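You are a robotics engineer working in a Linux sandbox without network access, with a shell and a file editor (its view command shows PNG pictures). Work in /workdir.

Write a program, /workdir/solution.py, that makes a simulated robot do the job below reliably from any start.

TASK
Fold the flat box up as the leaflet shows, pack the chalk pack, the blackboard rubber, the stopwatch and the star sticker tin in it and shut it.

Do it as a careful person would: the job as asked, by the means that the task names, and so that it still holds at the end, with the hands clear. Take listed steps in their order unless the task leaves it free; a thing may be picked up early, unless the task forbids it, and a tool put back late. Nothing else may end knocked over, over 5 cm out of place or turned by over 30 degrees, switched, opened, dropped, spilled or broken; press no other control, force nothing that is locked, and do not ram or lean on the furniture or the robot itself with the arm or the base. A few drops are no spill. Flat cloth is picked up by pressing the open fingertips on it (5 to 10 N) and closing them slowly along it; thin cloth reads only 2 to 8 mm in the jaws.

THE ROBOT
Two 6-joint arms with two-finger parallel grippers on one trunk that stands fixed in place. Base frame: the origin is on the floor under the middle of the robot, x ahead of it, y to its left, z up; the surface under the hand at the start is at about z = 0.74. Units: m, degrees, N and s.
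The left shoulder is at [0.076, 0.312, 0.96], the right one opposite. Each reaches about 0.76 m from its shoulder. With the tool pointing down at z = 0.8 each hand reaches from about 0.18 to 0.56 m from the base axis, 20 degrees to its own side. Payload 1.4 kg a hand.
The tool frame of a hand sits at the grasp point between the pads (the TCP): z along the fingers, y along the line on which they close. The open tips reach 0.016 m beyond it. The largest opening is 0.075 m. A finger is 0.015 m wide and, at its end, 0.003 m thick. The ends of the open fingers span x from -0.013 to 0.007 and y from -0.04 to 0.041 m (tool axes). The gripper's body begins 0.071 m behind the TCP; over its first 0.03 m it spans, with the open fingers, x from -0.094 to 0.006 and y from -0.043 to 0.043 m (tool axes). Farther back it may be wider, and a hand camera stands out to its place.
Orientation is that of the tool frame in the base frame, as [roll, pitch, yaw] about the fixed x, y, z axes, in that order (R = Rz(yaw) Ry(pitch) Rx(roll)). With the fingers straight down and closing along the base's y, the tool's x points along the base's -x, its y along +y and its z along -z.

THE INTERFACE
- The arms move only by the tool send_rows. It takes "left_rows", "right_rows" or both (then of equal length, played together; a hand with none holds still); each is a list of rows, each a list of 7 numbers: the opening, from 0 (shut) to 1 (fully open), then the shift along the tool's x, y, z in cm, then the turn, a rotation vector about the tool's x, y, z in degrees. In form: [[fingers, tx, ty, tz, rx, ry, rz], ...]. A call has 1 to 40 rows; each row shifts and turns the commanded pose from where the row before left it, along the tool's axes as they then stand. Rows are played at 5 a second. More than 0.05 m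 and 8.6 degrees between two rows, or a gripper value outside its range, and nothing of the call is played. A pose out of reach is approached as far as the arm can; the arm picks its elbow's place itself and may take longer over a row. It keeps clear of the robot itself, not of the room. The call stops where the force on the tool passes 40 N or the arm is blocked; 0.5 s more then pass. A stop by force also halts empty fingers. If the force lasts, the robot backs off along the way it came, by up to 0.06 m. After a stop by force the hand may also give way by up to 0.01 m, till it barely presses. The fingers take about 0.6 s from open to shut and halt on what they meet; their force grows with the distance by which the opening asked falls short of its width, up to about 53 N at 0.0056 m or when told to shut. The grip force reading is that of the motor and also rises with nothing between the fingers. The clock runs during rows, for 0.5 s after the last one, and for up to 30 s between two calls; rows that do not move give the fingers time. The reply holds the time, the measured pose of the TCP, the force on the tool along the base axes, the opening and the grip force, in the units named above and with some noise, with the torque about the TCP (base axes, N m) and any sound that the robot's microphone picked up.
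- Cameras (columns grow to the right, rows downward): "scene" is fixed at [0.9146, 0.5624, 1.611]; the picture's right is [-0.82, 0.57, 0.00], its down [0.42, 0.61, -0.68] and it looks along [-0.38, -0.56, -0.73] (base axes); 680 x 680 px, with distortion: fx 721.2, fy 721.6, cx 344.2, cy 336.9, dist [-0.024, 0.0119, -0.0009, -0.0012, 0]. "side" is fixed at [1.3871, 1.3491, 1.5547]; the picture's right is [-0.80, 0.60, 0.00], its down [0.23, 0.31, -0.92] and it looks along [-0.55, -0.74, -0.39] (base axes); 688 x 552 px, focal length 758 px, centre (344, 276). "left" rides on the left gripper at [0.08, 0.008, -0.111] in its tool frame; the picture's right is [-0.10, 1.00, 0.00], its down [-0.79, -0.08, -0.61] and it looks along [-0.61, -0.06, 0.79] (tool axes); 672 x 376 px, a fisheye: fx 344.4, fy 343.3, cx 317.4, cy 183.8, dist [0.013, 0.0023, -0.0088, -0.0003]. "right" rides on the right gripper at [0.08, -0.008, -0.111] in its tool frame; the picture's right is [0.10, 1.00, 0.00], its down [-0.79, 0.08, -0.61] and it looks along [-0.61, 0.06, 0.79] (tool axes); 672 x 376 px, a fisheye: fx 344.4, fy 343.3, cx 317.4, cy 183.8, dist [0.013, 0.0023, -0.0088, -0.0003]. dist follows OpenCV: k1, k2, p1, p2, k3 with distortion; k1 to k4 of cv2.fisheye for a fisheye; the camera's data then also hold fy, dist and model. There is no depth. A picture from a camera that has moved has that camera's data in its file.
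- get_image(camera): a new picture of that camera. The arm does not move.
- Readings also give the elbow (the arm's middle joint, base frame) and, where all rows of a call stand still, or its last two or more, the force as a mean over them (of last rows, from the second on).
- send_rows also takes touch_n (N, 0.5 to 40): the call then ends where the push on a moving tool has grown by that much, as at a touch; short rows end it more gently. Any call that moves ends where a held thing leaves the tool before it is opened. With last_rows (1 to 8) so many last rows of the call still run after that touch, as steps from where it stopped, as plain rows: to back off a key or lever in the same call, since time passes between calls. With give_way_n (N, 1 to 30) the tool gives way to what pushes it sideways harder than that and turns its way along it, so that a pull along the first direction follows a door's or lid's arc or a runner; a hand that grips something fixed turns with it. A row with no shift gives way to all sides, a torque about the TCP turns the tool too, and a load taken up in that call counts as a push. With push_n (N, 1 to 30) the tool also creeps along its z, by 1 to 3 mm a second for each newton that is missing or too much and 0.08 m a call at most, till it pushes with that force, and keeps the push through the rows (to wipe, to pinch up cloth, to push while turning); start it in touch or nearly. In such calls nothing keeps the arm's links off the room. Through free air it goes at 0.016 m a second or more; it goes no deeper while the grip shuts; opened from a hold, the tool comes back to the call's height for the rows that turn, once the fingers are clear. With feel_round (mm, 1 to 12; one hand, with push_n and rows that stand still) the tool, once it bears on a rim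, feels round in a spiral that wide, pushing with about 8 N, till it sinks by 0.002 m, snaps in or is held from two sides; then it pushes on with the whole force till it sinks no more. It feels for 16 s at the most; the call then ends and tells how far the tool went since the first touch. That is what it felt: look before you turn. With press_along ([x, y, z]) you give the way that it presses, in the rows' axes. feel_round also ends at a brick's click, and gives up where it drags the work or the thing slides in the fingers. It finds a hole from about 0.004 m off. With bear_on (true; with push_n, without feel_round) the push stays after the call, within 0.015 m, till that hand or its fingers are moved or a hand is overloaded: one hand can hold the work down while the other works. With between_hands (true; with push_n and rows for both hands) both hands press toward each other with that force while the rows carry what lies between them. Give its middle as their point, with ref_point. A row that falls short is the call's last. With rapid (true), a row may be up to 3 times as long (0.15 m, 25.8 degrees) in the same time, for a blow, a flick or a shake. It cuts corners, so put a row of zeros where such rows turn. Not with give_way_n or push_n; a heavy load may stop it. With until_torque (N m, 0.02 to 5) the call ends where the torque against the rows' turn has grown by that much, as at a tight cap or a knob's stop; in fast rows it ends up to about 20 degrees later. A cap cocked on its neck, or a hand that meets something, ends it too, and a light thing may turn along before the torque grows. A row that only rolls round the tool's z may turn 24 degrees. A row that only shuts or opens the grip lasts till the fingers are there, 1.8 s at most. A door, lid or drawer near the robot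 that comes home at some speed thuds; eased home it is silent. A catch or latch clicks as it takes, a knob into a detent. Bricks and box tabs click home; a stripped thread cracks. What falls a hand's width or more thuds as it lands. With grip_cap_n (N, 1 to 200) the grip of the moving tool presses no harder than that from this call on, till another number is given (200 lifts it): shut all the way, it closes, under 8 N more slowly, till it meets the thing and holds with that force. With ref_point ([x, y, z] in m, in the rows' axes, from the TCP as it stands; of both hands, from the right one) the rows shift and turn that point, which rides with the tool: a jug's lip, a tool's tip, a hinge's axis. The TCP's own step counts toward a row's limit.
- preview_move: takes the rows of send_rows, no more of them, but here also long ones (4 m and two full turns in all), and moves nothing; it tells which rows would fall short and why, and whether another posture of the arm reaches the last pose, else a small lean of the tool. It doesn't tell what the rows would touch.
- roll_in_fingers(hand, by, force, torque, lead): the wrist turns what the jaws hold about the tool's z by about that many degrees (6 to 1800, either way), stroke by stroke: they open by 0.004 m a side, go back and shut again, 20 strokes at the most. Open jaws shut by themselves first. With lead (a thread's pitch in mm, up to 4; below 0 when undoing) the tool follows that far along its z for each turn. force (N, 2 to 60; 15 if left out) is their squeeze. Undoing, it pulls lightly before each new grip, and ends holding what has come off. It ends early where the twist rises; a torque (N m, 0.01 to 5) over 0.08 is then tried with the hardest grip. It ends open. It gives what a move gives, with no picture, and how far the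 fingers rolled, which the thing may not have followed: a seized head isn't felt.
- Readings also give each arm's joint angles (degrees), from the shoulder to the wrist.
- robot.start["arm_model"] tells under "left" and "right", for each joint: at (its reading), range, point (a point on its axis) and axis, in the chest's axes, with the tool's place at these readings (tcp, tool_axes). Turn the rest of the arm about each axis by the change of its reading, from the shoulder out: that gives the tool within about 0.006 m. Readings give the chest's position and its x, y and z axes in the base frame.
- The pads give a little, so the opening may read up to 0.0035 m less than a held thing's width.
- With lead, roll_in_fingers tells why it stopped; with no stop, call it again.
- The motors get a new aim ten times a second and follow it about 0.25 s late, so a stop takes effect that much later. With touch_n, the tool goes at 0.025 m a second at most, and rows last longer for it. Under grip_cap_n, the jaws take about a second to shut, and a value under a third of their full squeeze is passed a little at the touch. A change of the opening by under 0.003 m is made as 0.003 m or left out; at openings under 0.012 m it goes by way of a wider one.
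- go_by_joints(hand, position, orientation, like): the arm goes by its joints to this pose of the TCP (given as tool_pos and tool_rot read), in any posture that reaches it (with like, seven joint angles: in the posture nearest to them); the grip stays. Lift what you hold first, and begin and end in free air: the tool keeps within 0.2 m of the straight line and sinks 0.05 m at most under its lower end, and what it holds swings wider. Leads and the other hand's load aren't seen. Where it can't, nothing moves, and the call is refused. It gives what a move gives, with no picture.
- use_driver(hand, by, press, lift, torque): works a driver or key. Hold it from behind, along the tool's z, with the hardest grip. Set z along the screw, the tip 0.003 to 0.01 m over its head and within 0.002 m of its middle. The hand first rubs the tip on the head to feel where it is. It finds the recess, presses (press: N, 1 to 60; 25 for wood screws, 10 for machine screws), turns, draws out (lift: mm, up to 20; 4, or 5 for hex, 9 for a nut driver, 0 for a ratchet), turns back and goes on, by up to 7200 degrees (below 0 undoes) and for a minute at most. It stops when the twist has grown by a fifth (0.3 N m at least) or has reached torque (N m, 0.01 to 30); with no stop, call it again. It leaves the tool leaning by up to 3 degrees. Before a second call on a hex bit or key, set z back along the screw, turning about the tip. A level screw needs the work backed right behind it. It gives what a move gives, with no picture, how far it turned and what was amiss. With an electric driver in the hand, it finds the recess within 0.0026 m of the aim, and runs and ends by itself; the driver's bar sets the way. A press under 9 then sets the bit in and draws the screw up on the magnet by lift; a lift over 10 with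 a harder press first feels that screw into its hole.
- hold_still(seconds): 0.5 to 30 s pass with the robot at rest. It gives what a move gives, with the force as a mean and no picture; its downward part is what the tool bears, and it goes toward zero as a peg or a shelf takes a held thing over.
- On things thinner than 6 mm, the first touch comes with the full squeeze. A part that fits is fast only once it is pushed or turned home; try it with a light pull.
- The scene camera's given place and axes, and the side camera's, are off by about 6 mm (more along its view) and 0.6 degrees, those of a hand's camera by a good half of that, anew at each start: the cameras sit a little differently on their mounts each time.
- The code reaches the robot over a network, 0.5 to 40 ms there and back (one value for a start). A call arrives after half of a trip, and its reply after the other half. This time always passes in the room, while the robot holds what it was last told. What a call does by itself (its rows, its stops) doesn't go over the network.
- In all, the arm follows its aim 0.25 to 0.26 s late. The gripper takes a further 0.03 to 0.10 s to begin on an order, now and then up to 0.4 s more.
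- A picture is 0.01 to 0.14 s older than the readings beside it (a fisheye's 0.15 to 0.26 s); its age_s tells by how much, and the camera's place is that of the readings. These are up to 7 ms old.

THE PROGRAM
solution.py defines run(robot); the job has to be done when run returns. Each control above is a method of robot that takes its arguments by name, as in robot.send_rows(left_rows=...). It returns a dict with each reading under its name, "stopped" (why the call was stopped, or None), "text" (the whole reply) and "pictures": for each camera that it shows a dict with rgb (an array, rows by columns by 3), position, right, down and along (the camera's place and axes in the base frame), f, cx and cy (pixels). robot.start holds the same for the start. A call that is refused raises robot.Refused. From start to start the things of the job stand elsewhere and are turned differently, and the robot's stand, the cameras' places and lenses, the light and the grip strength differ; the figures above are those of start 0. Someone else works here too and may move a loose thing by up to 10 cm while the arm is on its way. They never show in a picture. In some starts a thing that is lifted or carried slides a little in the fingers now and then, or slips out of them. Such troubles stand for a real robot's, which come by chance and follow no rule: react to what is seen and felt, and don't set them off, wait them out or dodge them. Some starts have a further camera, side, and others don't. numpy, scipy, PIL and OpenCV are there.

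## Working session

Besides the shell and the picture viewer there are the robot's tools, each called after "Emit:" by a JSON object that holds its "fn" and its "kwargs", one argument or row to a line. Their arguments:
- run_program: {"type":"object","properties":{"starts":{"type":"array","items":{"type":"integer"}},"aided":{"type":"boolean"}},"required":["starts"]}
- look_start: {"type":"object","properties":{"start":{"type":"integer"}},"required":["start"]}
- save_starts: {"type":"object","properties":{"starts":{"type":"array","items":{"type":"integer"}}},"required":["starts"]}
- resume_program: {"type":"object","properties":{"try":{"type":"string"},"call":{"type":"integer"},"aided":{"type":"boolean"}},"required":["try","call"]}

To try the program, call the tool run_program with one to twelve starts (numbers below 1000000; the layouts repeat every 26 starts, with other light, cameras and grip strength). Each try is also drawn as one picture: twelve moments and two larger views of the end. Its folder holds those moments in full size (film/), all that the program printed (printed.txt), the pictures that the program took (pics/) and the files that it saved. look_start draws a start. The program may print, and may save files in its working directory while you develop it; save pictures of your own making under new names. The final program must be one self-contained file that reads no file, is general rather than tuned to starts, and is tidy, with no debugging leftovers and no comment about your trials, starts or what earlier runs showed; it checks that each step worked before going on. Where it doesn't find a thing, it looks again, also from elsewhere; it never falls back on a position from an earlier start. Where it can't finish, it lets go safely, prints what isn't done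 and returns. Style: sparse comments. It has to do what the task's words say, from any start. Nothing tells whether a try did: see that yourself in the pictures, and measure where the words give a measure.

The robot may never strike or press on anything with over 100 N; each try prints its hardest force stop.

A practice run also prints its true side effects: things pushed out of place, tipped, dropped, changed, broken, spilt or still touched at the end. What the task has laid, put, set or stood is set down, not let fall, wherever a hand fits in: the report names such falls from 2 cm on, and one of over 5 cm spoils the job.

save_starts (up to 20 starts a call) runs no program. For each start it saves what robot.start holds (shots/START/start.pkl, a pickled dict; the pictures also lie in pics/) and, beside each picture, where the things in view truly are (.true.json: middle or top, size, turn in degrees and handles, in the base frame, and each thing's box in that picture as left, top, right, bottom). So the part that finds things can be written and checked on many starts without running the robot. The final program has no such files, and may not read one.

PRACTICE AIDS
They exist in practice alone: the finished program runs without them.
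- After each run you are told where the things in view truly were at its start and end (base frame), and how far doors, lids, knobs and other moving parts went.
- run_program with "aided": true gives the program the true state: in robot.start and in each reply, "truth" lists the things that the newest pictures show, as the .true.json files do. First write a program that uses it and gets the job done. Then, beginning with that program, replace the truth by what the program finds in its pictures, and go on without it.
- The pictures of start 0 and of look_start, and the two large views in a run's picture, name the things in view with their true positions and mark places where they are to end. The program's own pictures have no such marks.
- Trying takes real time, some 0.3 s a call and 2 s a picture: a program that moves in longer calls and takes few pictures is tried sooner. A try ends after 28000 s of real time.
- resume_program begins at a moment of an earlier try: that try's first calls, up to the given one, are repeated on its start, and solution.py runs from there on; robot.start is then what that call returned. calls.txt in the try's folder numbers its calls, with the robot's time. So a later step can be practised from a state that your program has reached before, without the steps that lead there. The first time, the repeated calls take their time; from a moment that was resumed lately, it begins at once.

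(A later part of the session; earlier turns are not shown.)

Emit:
{"fn": "run_program", "kwargs": {
  "starts": [59,73,52,53,57,58,61,62],
  "aided": true
}}

```text
start 59: the program ran to its end; ended at 1039 s after 624 calls; force stops 0; side effects: none; picture: runs/090_start59/film.png
truly, at the start (base frame, m): flat box middle [0.325, -0.154, 0.741], turned -119.0 degrees; chalk pack middle [0.546, 0.146, 0.754], turned 79.0 degrees; flat box inside top [0.326, -0.155, 0.743], turned -119.0 degrees; blackboard rubber middle [0.637, 0.126, 0.754], turned 72.0 degrees; stopwatch middle [0.571, 0.256, 0.753], turned 86.0 degrees; star sticker tin middle [0.663, 0.233, 0.753], turned 61.0 degrees; flat box front wall middle [0.227, -0.1, 0.741], turned to -0.0 degrees (shut 90.0, open 0.0); flat box left side middle [0.385, -0.043, 0.741], turned to 0.0 degrees (shut 90.0, open 0.0); flat box wall top middle [0.203, -0.087, 0.741], turned to -0.0 degrees (shut 90.0, open 0.0); flat box left front ear middle [0.287, 0.011, 0.741], turned to -0.0 degrees (shut 90.0, open 0.0); flat box inner wall middle [0.179, -0.074, 0.741], turned to -0.0 degrees (shut 90.0, open 0.0); flat box back wall middle [0.422, -0.207, 0.741], turned to -0.0 degrees (shut 90.0, open 0.0); flat box right side middle [0.264, -0.264, 0.741], turned to 0.0 degrees (shut 90.0, open 0.0); flat box left back ear middle [0.482, -0.097, 0.741], turned to 0.0 degrees (shut 90.0, open 0.0); flat box right front ear middle [0.165, -0.21, 0.741], turned to -0.0 degrees (shut 90.0, open 0.0); flat box right back ear middle [0.361, -0.318, 0.741], turned to 0.0 degrees (shut 90.0, open 0.0)
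truly, at the end (base frame, m): flat box middle [0.432, 0.098, 0.056], turned -119.0 degrees; chalk pack middle [0.546, 0.146, 0.754], turned 79.0 degrees; blackboard rubber middle [0.637, 0.126, 0.754], turned 72.0 degrees; stopwatch middle [0.571, 0.256, 0.753], turned 86.0 degrees; star sticker tin middle [0.663, 0.233, 0.753], turned 61.0 degrees; desk things tray middle [0.604, 0.185, 0.746], turned 76.0 degrees; leaflet middle [0.783, -0.407, 0.873], turned -132.0 degrees
truly, parts that move: flat box front wall turns from 90 (shut) to 0 (open) degrees: -0 at the start, -1.9 to 90.6 on the way, 87.6 at the end; flat box left side turns from 90 (shut) to 0 (open) degrees: 0 at the start, 0 to 160.1 on the way, 90.1 at the end; flat box wall top turns from 90 (shut) to 0 (open) degrees: -0 at the start, -0.1 to 98.5 on the way, 69.6 at the end; flat box left front ear turns from 90 (shut) to 0 (open) degrees: -0 at the start, -76.4 to 140.1 on the way, 89.5 at the end; flat box inner wall turns from 90 (shut) to 0 (open) degrees: -0 at the start, -0 to 110.7 on the way, 86.3 at the end; flat box back wall turns from 90 (shut) to 0 (open) degrees: -0 at the start, -3.8 to 13.1 on the way, -0.6 at the end; flat box right side turns from 90 (shut) to 0 (open) degrees: 0 at the start, 0 to 149.6 on the way, 89.1 at the end; flat box left back ear turns from 90 (shut) to 0 (open) degrees: 0 at the start, -76.4 to 152.2 on the way, 89.7 at the end
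Stuck at: the box is out of sight. Not done: folding its walls, folding its lid, packing it, shutting it.
real s 1645 cpu 272  lb:dd rfe:c! lfe:!

start 73: the program ran to its end; ended at 1599 s after 1132 calls; force stops 0; side effects: none; picture: runs/090_start73/film.png
truly, at the start (base frame, m): flat box middle [0.382, -0.114, 0.741], turned -128.0 degrees; chalk pack middle [0.654, 0.284, 0.754], turned -44.0 degrees; flat box inside top [0.383, -0.115, 0.743], turned -128.0 degrees; blackboard rubber middle [0.587, 0.219, 0.754], turned -51.0 degrees; stopwatch middle [0.732, 0.202, 0.753], turned -37.0 degrees; star sticker tin middle [0.661, 0.138, 0.753], turned -62.0 degrees; flat box front wall middle [0.294, -0.046, 0.741], turned to -0.0 degrees (shut 90.0, open 0.0); flat box wall top middle [0.272, -0.029, 0.741], turned to -0.0 degrees (shut 90.0, open 0.0); flat box inner wall middle [0.25, -0.013, 0.741], turned to -0.0 degrees (shut 90.0, open 0.0); flat box right front ear middle [0.216, -0.145, 0.741], turned to -0.0 degrees (shut 90.0, open 0.0); flat box left front ear middle [0.37, 0.054, 0.741], turned to -0.0 degrees (shut 90.0, open 0.0); flat box right side middle [0.305, -0.214, 0.741], turned to 0.0 degrees (shut 90.0, open 0.0); flat box left side middle [0.459, -0.015, 0.741], turned to 0.0 degrees (shut 90.0, open 0.0); flat box back wall middle [0.47, -0.182, 0.741], turned to -0.0 degrees (shut 90.0, open 0.0); flat box right back ear middle [0.393, -0.282, 0.741], turned to 0.0 degrees (shut 90.0, open 0.0); flat box left back ear middle [0.547, -0.082, 0.741], turned to 0.0 degrees (shut 90.0, open 0.0)
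truly, at the end (base frame, m): flat box middle [0.35, -0.103, 0.741], turned -118.0 degrees; chalk pack middle [0.341, -0.059, 0.753], turned -118.0 degrees; flat box inside top [0.352, -0.104, 0.743], turned -118.0 degrees; blackboard rubber middle [0.401, -0.08, 0.753], turned 62.0 degrees; stopwatch middle [0.313, -0.145, 0.752], turned -113.0 degrees; star sticker tin middle [0.36, -0.172, 0.752], turned -112.0 degrees; flat box right back ear middle [0.388, -0.208, 0.766], turned to 90.2 degrees (shut 90.0, open 0.0); flat box right side middle [0.302, -0.193, 0.766], turned to 90.0 degrees (shut 90.0, open 0.0); flat box right lid wing middle [0.306, -0.191, 0.768], turned to 87.9 degrees (shut 90.0, open 0.0); flat box back wall middle [0.426, -0.144, 0.766], turned to 90.5 degrees (shut 90.0, open 0.0); flat box lid middle [0.354, -0.106, 0.787], turned to 92.2 degrees (shut 90.0, open 0.0); flat box right front ear middle [0.242, -0.128, 0.766], turned to 89.6 degrees (shut 90.0, open 0.0); flat box wall top middle [0.276, -0.064, 0.791], turned to 87.2 degrees (shut 90.0, open 0.0); flat box lid flap middle [0.287, -0.07, 0.763], turned to 103.3 degrees (shut 90.0, open 0.0); flat box inner wall middle [0.28, -0.066, 0.767], turned to 91.9 degrees (shut 90.0, open 0.0); desk things tray middle [0.657, 0.21, 0.746], turned -46.0 degrees
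truly, parts that move: flat box front wall turns from 90 (shut) to 0 (open) degrees: -0 at the start, -1.6 to 90.6 on the way, 89.4 at the end; flat box wall top turns from 90 (shut) to 0 (open) degrees: -0 at the start, -0.1 to 98.3 on the way, 87.2 at the end; flat box inner wall turns from 90 (shut) to 0 (open) degrees: -0 at the start, -0 to 99 on the way, 91.9 at the end; flat box right front ear turns from 90 (shut) to 0 (open) degrees: -0 at the start, -36.5 to 139.7 on the way, 89.6 at the end; flat box left front ear turns from 90 (shut) to 0 (open) degrees: -0 at the start, -76.3 to 139.4 on the way, 89.6 at the end; flat box right side turns from 90 (shut) to 0 (open) degrees: 0 at the start, 0 to 148.6 on the way, 90 at the end; flat box left side turns from 90 (shut) to 0 (open) degrees: 0 at the start, 0 to 160.1 on the way, 90.1 at the end; flat box back wall turns from 90 (shut) to 0 (open) degrees: -0 at the start, -2.1 to 90.5 on the way, 90.5 at the end
The box is folded, packed and shut.
real s 2302 cpu 258  lb:d rfe:c lfe:! fw:c fw:c bw:c t:c lw:c sst:cs! ps:s! sl:s

start 52: the program ran to its end; ended at 1637 s after 1134 calls; force stops 0; side effects: none; picture: runs/090_start52/film.png
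truly, at the start (base frame, m): flat box middle [0.31, -0.117, 0.741], turned -134.0 degrees; chalk pack middle [0.546, 0.171, 0.754], turned 45.0 degrees; flat box inside top [0.311, -0.119, 0.743], turned -134.0 degrees; blackboard rubber middle [0.61, 0.103, 0.754], turned 38.0 degrees; stopwatch middle [0.63, 0.248, 0.753], turned 52.0 degrees; star sticker tin middle [0.692, 0.177, 0.753], turned 27.0 degrees; flat box front wall middle [0.23, -0.04, 0.741], turned to -0.0 degrees (shut 90.0, open 0.0); flat box wall top middle [0.21, -0.02, 0.741], turned to -0.0 degrees (shut 90.0, open 0.0); flat box inner wall middle [0.191, -0.001, 0.741], turned to -0.0 degrees (shut 90.0, open 0.0); flat box left front ear middle [0.318, 0.051, 0.741], turned to -0.0 degrees (shut 90.0, open 0.0); flat box left side middle [0.398, -0.027, 0.741], turned to 0.0 degrees (shut 90.0, open 0.0); flat box right front ear middle [0.141, -0.129, 0.741], turned to -0.0 degrees (shut 90.0, open 0.0); flat box right side middle [0.222, -0.208, 0.741], turned to 0.0 degrees (shut 90.0, open 0.0); flat box back wall middle [0.389, -0.195, 0.741], turned to -0.0 degrees (shut 90.0, open 0.0); flat box left back ear middle [0.477, -0.105, 0.741], turned to 0.0 degrees (shut 90.0, open 0.0); flat box right back ear middle [0.301, -0.285, 0.741], turned to 0.0 degrees (shut 90.0, open 0.0)
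truly, at the end (base frame, m): flat box middle [0.344, -0.096, 0.741], turned -119.0 degrees; chalk pack middle [0.336, -0.049, 0.753], turned -119.0 degrees; flat box inside top [0.346, -0.097, 0.743], turned -119.0 degrees; blackboard rubber middle [0.395, -0.077, 0.753], turned -119.0 degrees; stopwatch middle [0.297, -0.122, 0.752], turned -34.0 degrees; star sticker tin middle [0.349, -0.162, 0.752], turned -53.0 degrees; flat box right back ear middle [0.382, -0.201, 0.766], turned to 90.0 degrees (shut 90.0, open 0.0); flat box right side middle [0.296, -0.185, 0.766], turned to 89.9 degrees (shut 90.0, open 0.0); flat box right lid wing middle [0.3, -0.183, 0.768], turned to 87.9 degrees (shut 90.0, open 0.0); flat box back wall middle [0.42, -0.137, 0.766], turned to 90.5 degrees (shut 90.0, open 0.0); flat box lid middle [0.348, -0.098, 0.787], turned to 92.2 degrees (shut 90.0, open 0.0); leaflet middle [0.702, -0.483, 0.873], turned -140.0 degrees; flat box right front ear middle [0.236, -0.119, 0.766], turned to 89.6 degrees (shut 90.0, open 0.0); flat box wall top middle [0.271, -0.056, 0.791], turned to 81.3 degrees (shut 90.0, open 0.0); flat box left back ear middle [0.453, -0.071, 0.766], turned to 90.3 degrees (shut 90.0, open 0.0); flat box lid flap middle [0.282, -0.062, 0.763], turned to 103.3 degrees (shut 90.0, open 0.0)
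truly, parts that move: flat box front wall turns from 90 (shut) to 0 (open) degrees: -0 at the start, -1.8 to 90.6 on the way, 89.5 at the end; flat box wall top turns from 90 (shut) to 0 (open) degrees: -0 at the start, -0.1 to 98.5 on the way, 81.3 at the end; flat box inner wall turns from 90 (shut) to 0 (open) degrees: -0 at the start, -0.1 to 112 on the way, 97.7 at the end; flat box left front ear turns from 90 (shut) to 0 (open) degrees: -0 at the start, -76.1 to 139.7 on the way, 89.6 at the end; flat box left side turns from 90 (shut) to 0 (open) degrees: 0 at the start, 0 to 160 on the way, 90.1 at the end; flat box right front ear turns from 90 (shut) to 0 (open) degrees: -0 at the start, -34.4 to 140.2 on the way, 89.6 at the end; flat box right side turns from 90 (shut) to 0 (open) degrees: 0 at the start, 0 to 148.1 on the way, 89.9 at the end; flat box back wall turns from 90 (shut) to 0 (open) degrees: -0 at the start, -7.5 to 90.5 on the way, 90.5 at the end
The box is folded, packed and shut.
real s 2348 cpu 232  lb:d rfe:c! lfe:! fw:c bw:c rw:cc t:c lw:c! sst:cs! sl:s

start 53: the program ran to its end; ended at 1779 s after 1303 calls; force stops 0; side effects: none; picture: runs/090_start53/film.png
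truly, at the start (base frame, m): flat box middle [0.276, -0.241, 0.741], turned -153.0 degrees; chalk pack middle [0.653, -0.048, 0.754], turned -158.0 degrees; flat box inside top [0.277, -0.242, 0.743], turned -153.0 degrees; blackboard rubber middle [0.621, 0.04, 0.754], turned -165.0 degrees; stopwatch middle [0.547, -0.086, 0.753], turned -151.0 degrees; star sticker tin middle [0.517, 0.004, 0.753], turned -176.0 degrees; flat box left side middle [0.389, -0.185, 0.741], turned to 0.0 degrees (shut 90.0, open 0.0); flat box back wall middle [0.326, -0.341, 0.741], turned to -0.0 degrees (shut 90.0, open 0.0); flat box left back ear middle [0.438, -0.284, 0.741], turned to 0.0 degrees (shut 90.0, open 0.0); flat box left front ear middle [0.338, -0.084, 0.741], turned to -0.0 degrees (shut 90.0, open 0.0); flat box front wall middle [0.226, -0.141, 0.741], turned to -0.0 degrees (shut 90.0, open 0.0); flat box lid middle [0.373, -0.435, 0.741], turned to 0.0 degrees (shut 90.0, open 0.0); flat box left lid wing middle [0.478, -0.386, 0.741], turned to 0.0 degrees (shut 90.0, open 0.0); flat box right side middle [0.163, -0.297, 0.741], turned to 0.0 degrees (shut 90.0, open 0.0); flat box right back ear middle [0.213, -0.396, 0.741], turned to 0.0 degrees (shut 90.0, open 0.0); flat box wall top middle [0.214, -0.116, 0.741], turned to -0.0 degrees (shut 90.0, open 0.0)
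truly, at the end (base frame, m): flat box middle [0.17, -0.067, 0.741], turned -98.0 degrees; chalk pack middle [0.163, -0.013, 0.753], turned 82.0 degrees; flat box inside top [0.172, -0.067, 0.743], turned -98.0 degrees; blackboard rubber middle [0.216, -0.042, 0.753], turned 86.0 degrees; stopwatch middle [0.156, -0.102, 0.752], turned -52.0 degrees; star sticker tin middle [0.206, -0.129, 0.752], turned 146.0 degrees; flat box right lid wing middle [0.334, -0.191, 0.83], turned to 76.3 degrees (shut 90.0, open 0.0); flat box right back ear middle [0.242, -0.151, 0.767], turned to 90.5 degrees (shut 90.0, open 0.0); flat box lid flap middle [0.4, -0.097, 0.888], turned to 87.5 degrees (shut 90.0, open 0.0); leaflet middle [0.643, -0.544, 0.873], turned -132.0 degrees; flat box right side middle [0.156, -0.168, 0.766], turned to 88.7 degrees (shut 90.0, open 0.0); flat box lid middle [0.358, -0.092, 0.815], turned to 28.6 degrees (shut 90.0, open 0.0); flat box back wall middle [0.279, -0.081, 0.749], turned to 17.6 degrees (shut 90.0, open 0.0); flat box left lid wing middle [0.362, 0.013, 0.83], turned to 67.8 degrees (shut 90.0, open 0.0); flat box right front ear middle [0.078, -0.128, 0.767], turned to 89.6 degrees (shut 90.0, open 0.0)
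truly, parts that move: flat box left side turns from 90 (shut) to 0 (open) degrees: 0 at the start, 0 to 160.2 on the way, 90.4 at the end; flat box back wall turns from 90 (shut) to 0 (open) degrees: -0 at the start, -3.6 to 73.5 on the way, 17.6 at the end; flat box left back ear turns from 90 (shut) to 0 (open) degrees: 0 at the start, -76.7 to 151.8 on the way, 90.3 at the end; flat box left front ear turns from 90 (shut) to 0 (open) degrees: -0 at the start, -76.8 to 139.7 on the way, 89.6 at the end; flat box front wall turns from 90 (shut) to 0 (open) degrees: -0 at the start, -2.6 to 90.6 on the way, 89.5 at the end; flat box lid turns from 90 (shut) to 0 (open) degrees: 0 at the start, -1.5 to 64.6 on the way, 28.6 at the end; flat box left lid wing turns from 90 (shut) to 0 (open) degrees: 0 at the start, 0 to 114.9 on the way, 67.8 at the end; flat box right side turns from 90 (shut) to 0 (open) degrees: 0 at the start, 0 to 155.3 on the way, 88.7 at the end
Stuck at: the box is out of sight. Not done: shutting it.
real s 2626 cpu 270 ss lb:dd rs:c rfe:c! lfe:! bw:c t:c ct:! lw:cc sst:c sl:cccs

start 57: the program ran to its end; ended at 1565 s after 1126 calls; force stops 0; side effects: none; picture: runs/090_start57/film.png
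truly, at the start (base frame, m): flat box middle [0.289, -0.128, 0.741], turned -140.0 degrees; chalk pack middle [0.524, 0.028, 0.754], turned 48.0 degrees; flat box inside top [0.29, -0.13, 0.743], turned -140.0 degrees; blackboard rubber middle [0.591, -0.037, 0.754], turned 41.0 degrees; stopwatch middle [0.603, 0.108, 0.753], turned 55.0 degrees; star sticker tin middle [0.669, 0.04, 0.753], turned 30.0 degrees; flat box back wall middle [0.36, -0.214, 0.741], turned to -0.0 degrees (shut 90.0, open 0.0); flat box left front ear middle [0.314, 0.039, 0.741], turned to -0.0 degrees (shut 90.0, open 0.0); flat box left back ear middle [0.457, -0.133, 0.741], turned to 0.0 degrees (shut 90.0, open 0.0); flat box left side middle [0.386, -0.048, 0.741], turned to 0.0 degrees (shut 90.0, open 0.0); flat box lid middle [0.428, -0.295, 0.741], turned to 0.0 degrees (shut 90.0, open 0.0); flat box right back ear middle [0.263, -0.294, 0.741], turned to 0.0 degrees (shut 90.0, open 0.0); flat box right side middle [0.192, -0.209, 0.741], turned to 0.0 degrees (shut 90.0, open 0.0); flat box left lid wing middle [0.519, -0.224, 0.741], turned to 0.0 degrees (shut 90.0, open 0.0); flat box inner wall middle [0.183, 0.0, 0.741], turned to -0.0 degrees (shut 90.0, open 0.0); flat box front wall middle [0.218, -0.043, 0.741], turned to -0.0 degrees (shut 90.0, open 0.0)
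truly, at the end (base frame, m): flat box middle [0.356, -0.122, 0.741], turned -117.0 degrees; chalk pack middle [0.346, -0.071, 0.753], turned -118.0 degrees; flat box inside top [0.357, -0.123, 0.743], turned -117.0 degrees; blackboard rubber middle [0.409, -0.1, 0.753], turned -117.0 degrees; stopwatch middle [0.312, -0.151, 0.752], turned 151.0 degrees; star sticker tin middle [0.367, -0.188, 0.752], turned -83.0 degrees; flat box right back ear middle [0.396, -0.226, 0.766], turned to 90.0 degrees (shut 90.0, open 0.0); flat box right lid wing middle [0.313, -0.21, 0.768], turned to 87.9 degrees (shut 90.0, open 0.0); flat box right side middle [0.309, -0.212, 0.766], turned to 90.3 degrees (shut 90.0, open 0.0); flat box back wall middle [0.433, -0.161, 0.766], turned to 90.1 degrees (shut 90.0, open 0.0); flat box lid middle [0.36, -0.124, 0.787], turned to 92.2 degrees (shut 90.0, open 0.0); flat box right front ear middle [0.248, -0.148, 0.766], turned to 89.6 degrees (shut 90.0, open 0.0); flat box wall top middle [0.281, -0.084, 0.791], turned to 82.4 degrees (shut 90.0, open 0.0); flat box lid flap middle [0.292, -0.09, 0.765], turned to 103.3 degrees (shut 90.0, open 0.0); flat box inner wall middle [0.285, -0.086, 0.767], turned to 96.7 degrees (shut 90.0, open 0.0); flat box left back ear middle [0.463, -0.094, 0.766], turned to 90.5 degrees (shut 90.0, open 0.0)
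truly, parts that move: flat box back wall turns from 90 (shut) to 0 (open) degrees: -0 at the start, -2.3 to 90.5 on the way, 90.1 at the end; flat box left front ear turns from 90 (shut) to 0 (open) degrees: -0 at the start, -77.3 to 139.1 on the way, 89.6 at the end; flat box left back ear turns from 90 (shut) to 0 (open) degrees: 0 at the start, -77.3 to 153.1 on the way, 90.5 at the end; flat box left side turns from 90 (shut) to 0 (open) degrees: 0 at the start, 0 to 160.4 on the way, 90.3 at the end; flat box lid turns from 90 (shut) to 0 (open) degrees: 0 at the start, -0.8 to 92.2 on the way, 92.2 at the end; flat box right back ear turns from 90 (shut) to 0 (open) degrees: 0 at the start, -32.4 to 151.1 on the way, 90 at the end; flat box right side turns from 90 (shut) to 0 (open) degrees: 0 at the start, 0 to 147.7 on the way, 90.3 at the end; flat box left lid wing turns from 90 (shut) to 0 (open) degrees: 0 at the start, 0 to 116 on the way, 87.9 at the end
The box is folded, packed and shut.
real s 2267 cpu 217 s lb:dd rfe:c lfe:! fw:c bw:c t:c lw:cccc sst:c sl:cs

start 58: the program ran to its end; ended at 1397 s after 966 calls; force stops 0; side effects: none; picture: runs/090_start58/film.png
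truly, at the start (base frame, m): flat box middle [0.339, -0.198, 0.741], turned -73.0 degrees; chalk pack middle [0.557, 0.215, 0.754], turned -90.0 degrees; flat box inside top [0.341, -0.198, 0.743], turned -73.0 degrees; blackboard rubber middle [0.464, 0.218, 0.754], turned -97.0 degrees; stopwatch middle [0.551, 0.102, 0.753], turned -83.0 degrees; star sticker tin middle [0.456, 0.109, 0.753], turned -108.0 degrees; flat box left side middle [0.302, -0.078, 0.741], turned to 0.0 degrees (shut 90.0, open 0.0); flat box left back ear middle [0.408, -0.045, 0.741], turned to 0.0 degrees (shut 90.0, open 0.0); flat box left front ear middle [0.194, -0.111, 0.741], turned to 0.0 degrees (shut 90.0, open 0.0); flat box back wall middle [0.445, -0.165, 0.741], turned to 0.0 degrees (shut 90.0, open 0.0); desk things tray middle [0.506, 0.166, 0.746], turned -93.0 degrees; flat box front wall middle [0.233, -0.231, 0.741], turned to 0.0 degrees (shut 90.0, open 0.0); flat box wall top middle [0.206, -0.24, 0.741], turned to -0.0 degrees (shut 90.0, open 0.0); flat box inner wall middle [0.18, -0.248, 0.741], turned to -0.0 degrees (shut 90.0, open 0.0); flat box left lid wing middle [0.515, -0.022, 0.741], turned to 0.0 degrees (shut 90.0, open 0.0); flat box right side middle [0.376, -0.319, 0.741], turned to 0.0 degrees (shut 90.0, open 0.0)
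truly, at the end (base frame, m): flat box middle [0.396, -0.178, 0.741], turned 175.0 degrees; chalk pack middle [0.555, 0.217, 0.754], turned -88.0 degrees; flat box inside top [0.396, -0.18, 0.743], turned 175.0 degrees; blackboard rubber middle [0.46, 0.216, 0.754], turned -94.0 degrees; stopwatch middle [0.554, 0.102, 0.753], turned -80.0 degrees; star sticker tin middle [0.458, 0.103, 0.753], turned -103.0 degrees; flat box lid flap middle [0.373, -0.432, 0.878], turned to 76.7 degrees (shut 90.0, open 0.0); flat box right lid wing middle [0.276, -0.357, 0.829], turned to 69.4 degrees (shut 90.0, open 0.0); flat box lid middle [0.378, -0.373, 0.813], turned to 5.3 degrees (shut 90.0, open 0.0); flat box left lid wing middle [0.494, -0.386, 0.815], turned to 1.2 degrees (shut 90.0, open 0.0); flat box back wall middle [0.386, -0.286, 0.754], turned to 29.8 degrees (shut 90.0, open 0.0); flat box right back ear middle [0.315, -0.254, 0.766], turned to 90.0 degrees (shut 90.0, open 0.0); flat box left back ear middle [0.462, -0.268, 0.766], turned to 89.1 degrees (shut 90.0, open 0.0); flat box right side middle [0.295, -0.169, 0.766], turned to 90.0 degrees (shut 90.0, open 0.0); flat box left side middle [0.497, -0.187, 0.766], turned to 90.1 degrees (shut 90.0, open 0.0); flat box wall top middle [0.403, -0.095, 0.791], turned to 84.2 degrees (shut 90.0, open 0.0)
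truly, parts that move: flat box left side turns from 90 (shut) to 0 (open) degrees: 0 at the start, 0 to 160.4 on the way, 90.1 at the end; flat box left back ear turns from 90 (shut) to 0 (open) degrees: 0 at the start, -77.2 to 149.6 on the way, 89.1 at the end; flat box left front ear turns from 90 (shut) to 0 (open) degrees: 0 at the start, -77.3 to 140.1 on the way, 89.6 at the end; flat box back wall turns from 90 (shut) to 0 (open) degrees: 0 at the start, -2.2 to 57.4 on the way, 29.8 at the end; flat box front wall turns from 90 (shut) to 0 (open) degrees: 0 at the start, -1 to 90.5 on the way, 89.4 at the end; flat box wall top turns from 90 (shut) to 0 (open) degrees: -0 at the start, -0.1 to 98.4 on the way, 84.2 at the end; flat box inner wall turns from 90 (shut) to 0 (open) degrees: -0 at the start, -0 to 110.2 on the way, 95 at the end; flat box left lid wing turns from 90 (shut) to 0 (open) degrees: 0 at the start, 0 to 7 on the way, 1.2 at the end
Stuck at: the box is out of sight. Not done: folding its lid, packing it, shutting it.
real s 2020 cpu 259 ss lb:ddddd rfe:c! lfe:! lbe:c fw:c bw:c t:c ct:s

start 61: the program ran to its end; ended at 744 s after 670 calls; force stops 1, the hardest at 40 N; side effects: desk tray was pushed out of place; picture: runs/090_start61/film.png
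truly, at the start (base frame, m): flat box middle [0.369, -0.242, 0.741], turned -133.0 degrees; chalk pack middle [0.542, 0.071, 0.754], turned 49.0 degrees; flat box inside top [0.371, -0.243, 0.743], turned -133.0 degrees; blackboard rubber middle [0.611, 0.008, 0.754], turned 42.0 degrees; stopwatch middle [0.62, 0.154, 0.753], turned 56.0 degrees; star sticker tin middle [0.687, 0.087, 0.753], turned 31.0 degrees; flat box front wall middle [0.288, -0.166, 0.741], turned to -0.0 degrees (shut 90.0, open 0.0); flat box wall top middle [0.267, -0.147, 0.741], turned to -0.0 degrees (shut 90.0, open 0.0); flat box inner wall middle [0.247, -0.129, 0.741], turned to -0.0 degrees (shut 90.0, open 0.0); flat box right front ear middle [0.201, -0.258, 0.741], turned to -0.0 degrees (shut 90.0, open 0.0); flat box left front ear middle [0.372, -0.073, 0.741], turned to -0.0 degrees (shut 90.0, open 0.0); flat box right side middle [0.284, -0.335, 0.741], turned to 0.0 degrees (shut 90.0, open 0.0); flat box left side middle [0.455, -0.149, 0.741], turned to 0.0 degrees (shut 90.0, open 0.0); flat box back wall middle [0.451, -0.317, 0.741], turned to -0.0 degrees (shut 90.0, open 0.0); flat box right back ear middle [0.365, -0.409, 0.741], turned to 0.0 degrees (shut 90.0, open 0.0); flat box left back ear middle [0.536, -0.224, 0.741], turned to 0.0 degrees (shut 90.0, open 0.0)
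truly, at the end (base frame, m): flat box middle [0.43, -0.074, 0.742], turned -112.0 degrees; chalk pack middle [0.613, 0.162, 0.754], turned 29.0 degrees; flat box inside top [0.432, -0.075, 0.743], turned -112.0 degrees; blackboard rubber middle [0.657, 0.08, 0.754], turned 21.0 degrees; stopwatch middle [0.709, 0.215, 0.753], turned 37.0 degrees; star sticker tin middle [0.756, 0.127, 0.753], turned 11.0 degrees; flat box lid middle [0.631, -0.157, 0.741], turned to -0.0 degrees (shut 90.0, open 0.0); flat box back wall middle [0.533, -0.116, 0.741], turned to 0.0 degrees (shut 90.0, open 0.0); flat box right lid wing middle [0.59, -0.265, 0.742], turned to 0.6 degrees (shut 90.0, open 0.0); flat box right back ear middle [0.489, -0.221, 0.764], turned to -14.3 degrees (shut 90.0, open 0.0); flat box lid flap middle [0.725, -0.195, 0.742], turned to 0.2 degrees (shut 90.0, open 0.0); flat box left lid wing middle [0.678, -0.051, 0.742], turned to 0.0 degrees (shut 90.0, open 0.0); flat box left back ear middle [0.572, -0.002, 0.766], turned to -42.2 degrees (shut 90.0, open 0.0); flat box right side middle [0.39, -0.173, 0.765], turned to 76.5 degrees (shut 90.0, open 0.0); flat box left side middle [0.469, 0.02, 0.766], turned to 89.1 degrees (shut 90.0, open 0.0); flat box right front ear middle [0.321, -0.114, 0.772], turned to 85.5 degrees (shut 90.0, open 0.0)
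truly, parts that move: flat box front wall turns from 90 (shut) to 0 (open) degrees: -0 at the start, -1 to 2.1 on the way, -0 at the end; flat box wall top turns from 90 (shut) to 0 (open) degrees: -0 at the start, -0 to 1.2 on the way, 1.1 at the end; flat box inner wall turns from 90 (shut) to 0 (open) degrees: -0 at the start, -0 to 0.3 on the way, 0.3 at the end; flat box right front ear turns from 90 (shut) to 0 (open) degrees: -0 at the start, -30.1 to 147.2 on the way, 85.5 at the end; flat box left front ear turns from 90 (shut) to 0 (open) degrees: -0 at the start, -77.5 to 109.6 on the way, 45.9 at the end; flat box right side turns from 90 (shut) to 0 (open) degrees: 0 at the start, 0 to 147.2 on the way, 76.5 at the end; flat box left side turns from 90 (shut) to 0 (open) degrees: 0 at the start, 0 to 160.5 on the way, 89.1 at the end; flat box back wall turns from 90 (shut) to 0 (open) degrees: -0 at the start, -1.5 to 13.7 on the way, 0 at the end
Stuck at: folding in the left front ear. Not done: folding its walls, folding its lid, packing it, shutting it.
Not done: putting the tray back.
real s 1213 cpu 220 s lb:d rfe:c lfe:ccccccc!!!!!!!!!!!!

start 62: the program ran to its end; ended at 1627 s after 1160 calls; force stops 0; side effects: desk tray was pushed out of place; picture: runs/090_start62/film.png
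truly, at the start (base frame, m): flat box middle [0.467, -0.224, 0.741], turned -127.0 degrees; chalk pack middle [0.533, 0.155, 0.754], turned -134.0 degrees; flat box inside top [0.469, -0.225, 0.743], turned -127.0 degrees; blackboard rubber middle [0.468, 0.222, 0.754], turned -141.0 degrees; stopwatch middle [0.45, 0.077, 0.753], turned -127.0 degrees; star sticker tin middle [0.387, 0.148, 0.753], turned -152.0 degrees; flat box front wall middle [0.379, -0.156, 0.741], turned to -0.0 degrees (shut 90.0, open 0.0); flat box wall top middle [0.356, -0.139, 0.741], turned to -0.0 degrees (shut 90.0, open 0.0); flat box inner wall middle [0.335, -0.123, 0.741], turned to -0.0 degrees (shut 90.0, open 0.0); desk things tray middle [0.462, 0.155, 0.746], turned -137.0 degrees; flat box right front ear middle [0.301, -0.256, 0.741], turned to -0.0 degrees (shut 90.0, open 0.0); flat box left front ear middle [0.454, -0.055, 0.741], turned to -0.0 degrees (shut 90.0, open 0.0); flat box right side middle [0.391, -0.324, 0.741], turned to 0.0 degrees (shut 90.0, open 0.0); flat box left side middle [0.544, -0.123, 0.741], turned to 0.0 degrees (shut 90.0, open 0.0); flat box back wall middle [0.556, -0.291, 0.741], turned to -0.0 degrees (shut 90.0, open 0.0); flat box right back ear middle [0.479, -0.391, 0.741], turned to 0.0 degrees (shut 90.0, open 0.0)
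truly, at the end (base frame, m): flat box middle [0.334, -0.09, 0.741], turned -119.0 degrees; chalk pack middle [0.325, -0.042, 0.753], turned 62.0 degrees; flat box inside top [0.336, -0.09, 0.743], turned -119.0 degrees; blackboard rubber middle [0.377, -0.081, 0.753], turned 61.0 degrees; stopwatch middle [0.289, -0.121, 0.752], turned -52.0 degrees; star sticker tin middle [0.339, -0.158, 0.752], turned -175.0 degrees; flat box right back ear middle [0.371, -0.194, 0.766], turned to 90.0 degrees (shut 90.0, open 0.0); flat box right side middle [0.285, -0.178, 0.766], turned to 90.0 degrees (shut 90.0, open 0.0); flat box right lid wing middle [0.289, -0.176, 0.768], turned to 87.9 degrees (shut 90.0, open 0.0); desk things tray middle [0.505, 0.226, 0.746], turned -149.0 degrees; flat box back wall middle [0.41, -0.131, 0.766], turned to 90.5 degrees (shut 90.0, open 0.0); flat box lid middle [0.338, -0.092, 0.787], turned to 92.2 degrees (shut 90.0, open 0.0); flat box right front ear middle [0.226, -0.113, 0.766], turned to 89.6 degrees (shut 90.0, open 0.0); flat box wall top middle [0.261, -0.049, 0.791], turned to 82.5 degrees (shut 90.0, open 0.0); flat box lid flap middle [0.272, -0.055, 0.763], turned to 103.3 degrees (shut 90.0, open 0.0); flat box inner wall middle [0.264, -0.051, 0.767], turned to 96.6 degrees (shut 90.0, open 0.0)
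truly, parts that move: flat box front wall turns from 90 (shut) to 0 (open) degrees: -0 at the start, -0.5 to 90.6 on the way, 89.5 at the end; flat box wall top turns from 90 (shut) to 0 (open) degrees: -0 at the start, -0.2 to 98.5 on the way, 82.5 at the end; flat box inner wall turns from 90 (shut) to 0 (open) degrees: -0 at the start, -0.2 to 110.8 on the way, 96.6 at the end; flat box right front ear turns from 90 (shut) to 0 (open) degrees: -0 at the start, -58.6 to 139.2 on the way, 89.6 at the end; flat box left front ear turns from 90 (shut) to 0 (open) degrees: -0 at the start, -77.9 to 139.6 on the way, 89.6 at the end; flat box right side turns from 90 (shut) to 0 (open) degrees: 0 at the start, 0 to 154.6 on the way, 90 at the end; flat box left side turns from 90 (shut) to 0 (open) degrees: 0 at the start, 0 to 160.6 on the way, 90 at the end; flat box back wall turns from 90 (shut) to 0 (open) degrees: -0 at the start, -1 to 90.5 on the way, 90.5 at the end
The box is folded, packed and shut.
Not done: putting the tray back.
real s 2317 cpu 268 s lb:d rfe:c! lfe:! bw:c t:c lw:c sst:c sl:ssssss
```

```bash
cd /workdir; cat f.sh g.sh; ./f.sh 090_start59 | tail -30
```

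```text
#!/bin/bash
# f.sh RUN 'from-regex' N : filtered moves;  f.sh RUN : outline only
F=/workdir/runs/$1/moves.txt
if [ -z "$2" ]; then grep -v -E '^  \. |^    (left|right) [-0-9]|^    (star|stop|black|chalk)[a-z ]+ 0\.' $F | cut -c1-${W:-170}
else sed -n "/$2/,\$p" $F | head -${3:-40} | sed -E 's/ (LB|RB|F|I|Lw|Rw)=(8[6-9]|9[0-9])//g; s/ T[0-9]+//' | cut -c1-${W:-170}; fi
#!/bin/bash
grep -v -E '^    (left|right) [-0-9]' /workdir/runs/$1/moves.txt | sed -n "/$2/,\$p" | head -${3:-30} | sed -E 's/ (LB|RB|F|I|Lw|Rw)=(8[6-9]|9[0-9])//g; s/ T[0-9]+//; s/^  \. //' | cut -c1-${W:-150}
survey (312,-149,242) #84 t150 d(-2,14)-1
lifting the blank at (312,-149,242)
  look v3 s0.89 (369,-142,-129) #112 t191 d(-3,14)-1
  look v3 s0.87 (371,-145,-128) #135 t208 d(-4,13)-1
  look v3 s0.89 (381,-135,-128) #163 t251 d(-5,14)-0 Ls=20/20 Rs=46/46
folding up the right side at (381,-135,232)
  look v3 s0.84 (383,-136,-127) #199 t313 d(-5,12)-0 Rs=89/89 RF=-23/-20 RB=-20/-20
folding up the left side at (383,-136,233)
  look v3 s0.84 (383,-134,-127) #210 t328 d(-3,15)-0
  look v3 s0.78 (377,-138,-127) #244 t385 d(-3,14)-0 Ls=95/96 LF=-45/-44 RF=-24/-20 LB=-44/-44
folding in the right front ear at (377,-138,233)
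  look v2 s0.85 (382,-124,-151) #261 t410 d(-10,12)-0
  look v3 s0.85 (383,-124,-151) #293 t457 d(-10,11)-1 RF=54/55
  look v3 s0.88 (382,-125,-151) #326 t526 d(-10,10)-0 RF=83/83
folding in the left front ear at (382,-125,209)
  look v3 s0.86 (382,-125,-151) #353 t560 d(-10,10)+0 LF=54/55
  look v3 s0.87 (380,-125,-152) #381 t620 d(-10,13)-1 LF=83/83
folding in the right back ear at (380,-125,208)
  look v3 s0.81 (381,-126,-151) #416 t693 d(-11,12)-1 RB=93/91
folding in the left back ear at (381,-126,209)
  look v3 s0.83 (379,-127,-152) #449 t762 d(-11,12)-1 LB=89/90
starting the front wall at (379,-127,208)
  look v3 s0.80 (379,-126,-152) #460 t776 d(-10,12)-1
  look v3 s0.83 (381,-126,-152) #488 t802 d(-9,11)-0 F=19/20
locking the front wall at (381,-126,208)
Stuck at: the box is out of sight. Not done: folding its walls, folding its lid, packing it, shutting it.
real s 1645 cpu 272  lb:dd rfe:c! lfe:!
```

View /workdir/runs/090_start59/film.png

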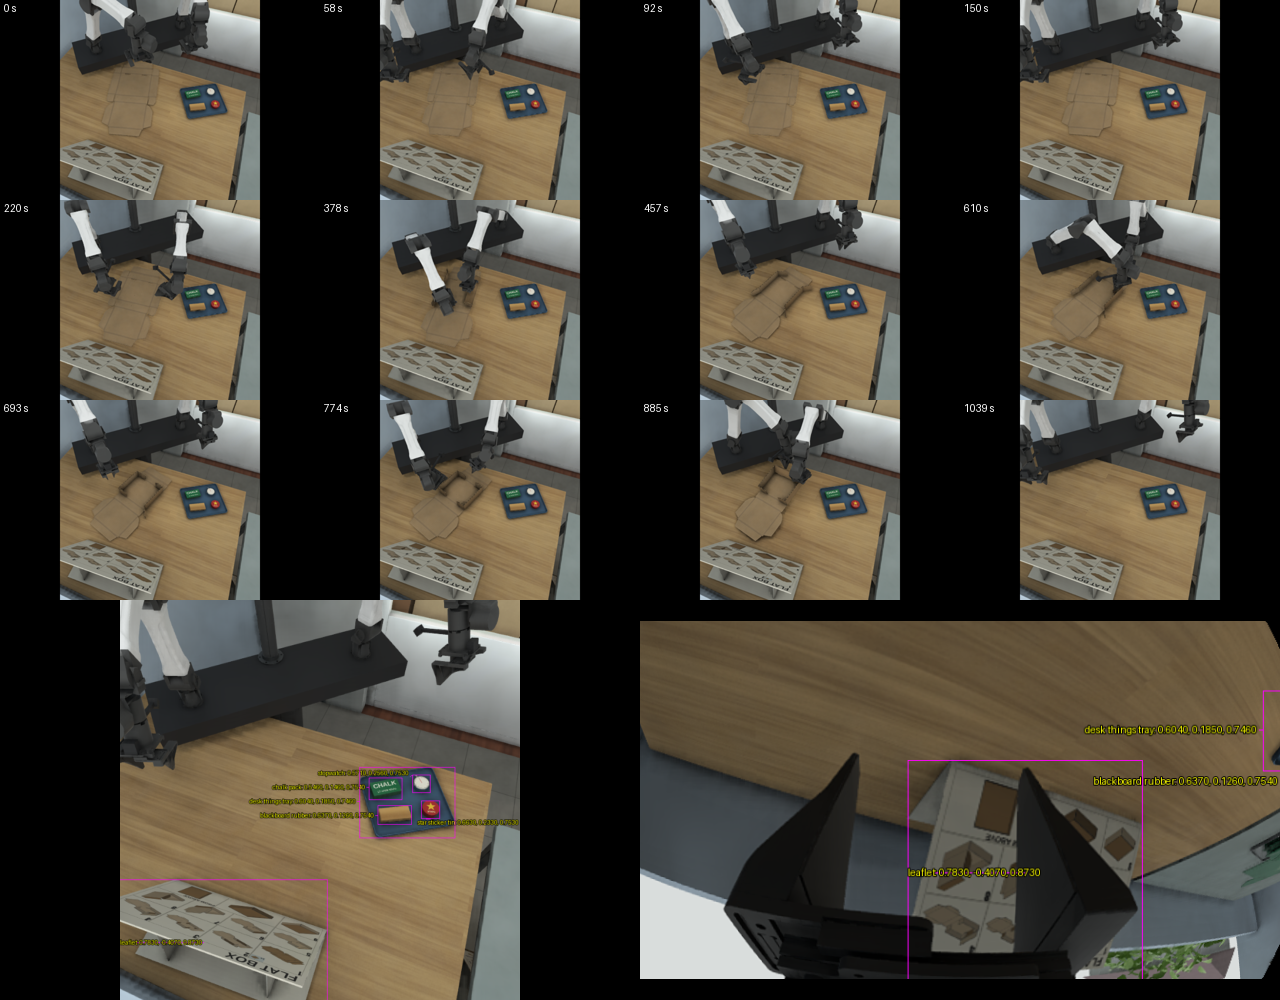

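```bash
cd /workdir && W=190 ./g.sh 090_start59 'locking the front' 75 | tail -52; ls runs/090_start59/film
```

```text
#510 d(-10,12)-1 Rs=86 F=80 I=6 |l (-40,-101,85) F(3,-9,-1) w62 |r (5,51,2) F(-2,0,17) w0
#512 d(-10,12)-1 Rs=86 I=6 |l (-39,-91,89) F(1,-7,0) w62 |r (5,51,2) F(-3,1,15) w0
#514 d(-10,12)-1 Rs=86 I=10 |l (-39,-76,90) F(2,-11,0) w62 |r (5,51,2) F(-3,1,16) w0
#516 d(-10,12)-1 Rs=86 I=17 |l (-39,-67,85) F(2,-7,3) w62 |r (5,51,2) F(-2,1,16) w0
#518 d(-10,12)-1 Rs=86 I=28 |l (-39,-54,73) F(1,-6,5) w62 |r (5,51,2) F(-3,1,16) w0
#520 d(-10,12)-1 Rs=86 I=37 |l (-39,-49,60) F(1,-5,5) w57 |r (5,51,2) F(-2,0,15) w0
#522 d(-10,12)-1 I=48 |l (-39,-49,45)e(1,-4,-6) F(3,-6,4) w46 |r (5,51,2) F(-3,1,15) w0
#524 d(-10,12)-1 I=49 |l (-39,-48,43)e(1,-1,6) F(2,-6,3) w43 |r (5,51,2) F(-3,1,16) w0
#526 d(-10,12)-1 I=54 |l (-39,-53,39)e(1,1,12) F(1,-7,5) w36 |r (5,51,2) F(-2,0,16) w0
#528 d(-10,12)-1 I=57 |l (-40,-56,36)e(0,2,14) F(3,-8,7) w32 |r (5,51,2) F(-2,1,15) w0
#530 d(-10,12)-1 I=59 |l (-39,-55,34)e(1,5,28) F(0,-1,10) w31 |r (5,51,2) F(-2,1,16) w0
#532 d(-10,12)-1 I=76 |l (-40,-88,5) F(1,-5,7) w32 |r (5,51,2) F(-3,1,15) w0
#534 d(-10,13)-1 |l (-41,-89,7) F(0,-1,-1) w12 |r (4,50,5) F(0,1,1) w0 STOP 6 (left hand): the held thing left the tool; 
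#536 d(-10,13)-1 |l (-41,-89,3) F(1,-2,2) w12 |r (5,52,2) F(2,-1,20) w0
#538 d(-10,13)-1 |l (-41,-83,3) F(-2,5,3) w8 |r (5,51,1) F(2,-1,20) w0
#540 d(-10,13)-1 |l (-41,-89,1) F(2,-7,2) w12 |r (5,51,1) F(2,0,21) w0
#542 d(-10,12)-1 |l (-41,-83,2) F(-2,5,2) w8 |r (5,51,1) F(3,-1,22) w0
#544 d(-10,13)-1 |l (-41,-83,2) F(-2,5,3) w8 |r (5,51,86) F(-1,1,-1) w0
#546 d(-10,11)-1 |l (-41,-84,2) F(-2,5,3) w8 |r (132,54,108) F(-6,1,-1) w0
#548 d(-10,11)-1 |l (-41,-85,2) F(-2,4,2) w8 |r (45,-125,278) F(-2,0,3) w0
#550 d(-14,15)+2 |l (-42,-83,2)e(-2,2,-4) F(-1,6,2) w8 |r (61,-103,114) F(-1,-3,2) w0
#552 d(-14,16)+2 |l (-42,-82,2)e(-2,3,-4) F(-2,6,2) w8 |r (48,-102,72) F(6,-7,4) w0
#554 d(-15,16)+3 |l (-42,-81,2)e(-2,4,-4) F(-1,5,2) w8 |r (44,-105,52)e(-6,-22,-1) F(2,-6,7) w0
#556 d(-14,15)+1 |l (-42,-83,2)e(-2,2,-4) F(-1,5,2) w8 |r (61,-102,33)e(17,2,-19) F(4,2,1) w0
#558 d(-13,14)+1 |l (-42,-83,2)e(-2,2,-4) F(-1,4,2) w8 |r (79,-100,18)e(35,4,-34) F(0,0,2) w0
#560 d(-12,13)+1 |l (-41,-90,1) F(3,-6,1) w12 |r (79,-100,18)e(35,4,-34) F(0,0,2) w0
#562 d(-13,14)+1 |l (-42,-82,2)e(-2,2,-4) F(-1,5,2) w8 |r (79,-100,18)e(35,4,-34) F(1,-1,1) w0
#564 d(-13,14)+1 |l (-42,-82,2)e(-2,2,-4) F(-2,6,3) w8 |r (95,-98,8)e(51,7,-44) F(-1,0,2) w0
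#566 d(-12,13)+1 |l (-41,-90,1) F(1,-3,2) w12 |r (95,-97,8)e(51,7,-44) F(-1,0,2) w0
#568 d(-12,14)+1 |l (-41,-83,2) F(-2,7,2) w8 |r (96,-97,8)e(52,7,-44) F(0,-1,2) w0
#570 d(-12,14)+1 |l (-41,-83,2) F(-3,6,1) w8 |r (104,-97,3)e(60,7,-49) F(-1,0,5) w0
#572 d(-12,10)+0 |l (-41,-91,1) F(1,-7,1) w14 |r (104,-97,3)e(60,8,-49) F(0,0,5) w0
#574 d(-11,12)+0 |l (-41,-84,2) F(-3,6,2) w8 |r (104,-97,3)e(60,8,-49) F(-2,0,4) w0
#576 d(-11,12)+0 |l (-41,-84,2) F(-2,7,2) w8 |r (104,-97,3)e(60,8,-49) F(-3,0,8) w0
#578 d(-12,10)+0 |l (-41,-90,1) F(2,-6,2) w14 |r (104,-97,3)e(60,8,-49) F(-1,-1,8) w0
#580 d(-15,3)+5 tilt11 I=78 |l (-42,-84,76) F(-1,1,-2) w30 |r (104,-97,3)e(60,8,-49) F(-1,0,9) w0
#582 d(-15,3)+5 tilt11 I=78 |r (46,-104,88) F(0,2,-2) w0
#589 d(-217,-320)+28 tilt112 |l (-219,-513,205) F(-4,0,2) w30
#591 d(-150,-175)+33 tilt178 |l (-171,-363,204) F(-5,3,3) w30 heard: thud
#593 d(-150,-175)+33 tilt178 |r (83,120,201) F(0,-1,-3) w0
#596 d(-150,-175)+33 tilt178 |r (84,139,173) F(0,-1,1) w75
#600 d(-150,-176)+33 tilt178 |l (28,-204,152) F(0,-1,0) w75
#604 d(-150,-176)+33 tilt178 |l (-170,-363,201) F(-2,2,-1) w75
#606 d(-150,-176)+33 tilt178 |r (92,-143,135) F(5,4,-1) w75
#610 d(-150,-176)+33 tilt178 |r (41,-37,201) F(-5,-2,1) w75
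#612 d(-150,-176)+33 tilt178 |l (-143,-144,151) F(4,-10,-2) w75
#616 d(-150,-176)+33 tilt178 |l (-220,-513,205) F(-2,0,2) w75
#618 d(-150,-176)+33 tilt178 |r (-1,9,176) F(3,0,-1) w75
Stuck at: the box is out of sight. Not done: folding its walls, folding its lid, packing it, shutting it.
#622 d(-150,-176)+33 tilt178 |l (-220,-513,205) F(-3,1,2) w75
#624 d(-150,-176)+33 tilt178 |r (180,244,203) F(-3,2,1) w75
real s 1645 cpu 272  lb:dd rfe:c! lfe:!
00_0s.png
01_58s.png
02_92s.png
03_150s.png
04_220s.png
05_378s.png
06_457s.png
07_610s.png
08_693s.png
09_774s.png
10_885s.png
11_1039s.png
```

```bash
cd /workdir && sed -n '/locking the front/,$p' runs/090_start59/moves.txt | grep -E '^    (left|right)' | tail -4; grep -n -E '^ *(54[6-9]|55[0-8])\b' runs/090_start59/calls.txt | cut -c1-200; ls runs/090_start59/pics | tail -5; ls runs/090_start59/pics | wc -l; cat mos.py | head -30
```

```text
    left 20 22 11
    left 20 20 14
    left 20 19 -3
    left 20 19 -3
546:546 852.9 s send_rows
547:547 853.0 s preview_move
548:548 859.1 s send_rows
549:549 859.1 s preview_move
550:550 862.4 s send_rows
551:551 862.4 s preview_move
552:552 863.5 s send_rows
553:553 863.5 s preview_move
554:554 864.9 s send_rows
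555:555 864.9 s preview_move
556:556 866.0 s send_rows
557:557 866.0 s preview_move
558:558 866.9 s send_rows
647_right.png
653_left.json
653_left.png
660_right.json
660_right.png
192
from fit0 import *
res=pickle.load(open('fit14.pkl','rb'));o,B=boxframe(truth(14))
acc=[]
for e,c,m in res:
    if e['cam']=='scene' or len(m['d'])<65: continue
    im=ortho(c,o+.0028*Z,B[:,1],-B[:,0],(-.215,.355),(-.17,.17),.0004).astype(np.float32)
    bad=(im[...,0]<1.15*im[...,2])|(im.mean(2)<20)
    bad=cv2.dilate(cv2.morphologyEx(bad.astype(np.uint8),cv2.MORPH_OPEN,np.ones((15,15),np.uint8)),np.ones((15,15),np.uint8))>0
    im/=np.median(im[~bad])/120;im[bad]=np.nan;acc.append(im)
im=np.nan_to_num(np.nanmedian(acc,0));im=np.clip((im-120)*1.7+130,0,255).astype(np.uint8)[...,::-1].copy()
for y in range(-200,351,50): cv2.putText(im,str(y),(int((y+215)/.4)-10,12),0,.4,(0,0,255));cv2.line(im,(int((y+215)/.4),14),(int((y+215)/.4),30),(0,0,255))
for x in range(-150,151,50): cv2.putText(im,str(x),(2,int((x+170)/.4)+4),0,.4,(0,0,255));cv2.line(im,(32,int((x+170)/.4)),(46,int((x+170)/.4)),(0,0,255))
cv2.imwrite('v/a.png',im);np.save('v/mos.npy',im)
for i in range(26):
    t={}
    for c in('side','left','right','scene'):
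        try: t.update(truth(i,c))
        except: pass
    if i%5==0: print(i,[(k[:9],v.get('size')) for k,v in t.items() if not k.startswith('flat box ')])
```

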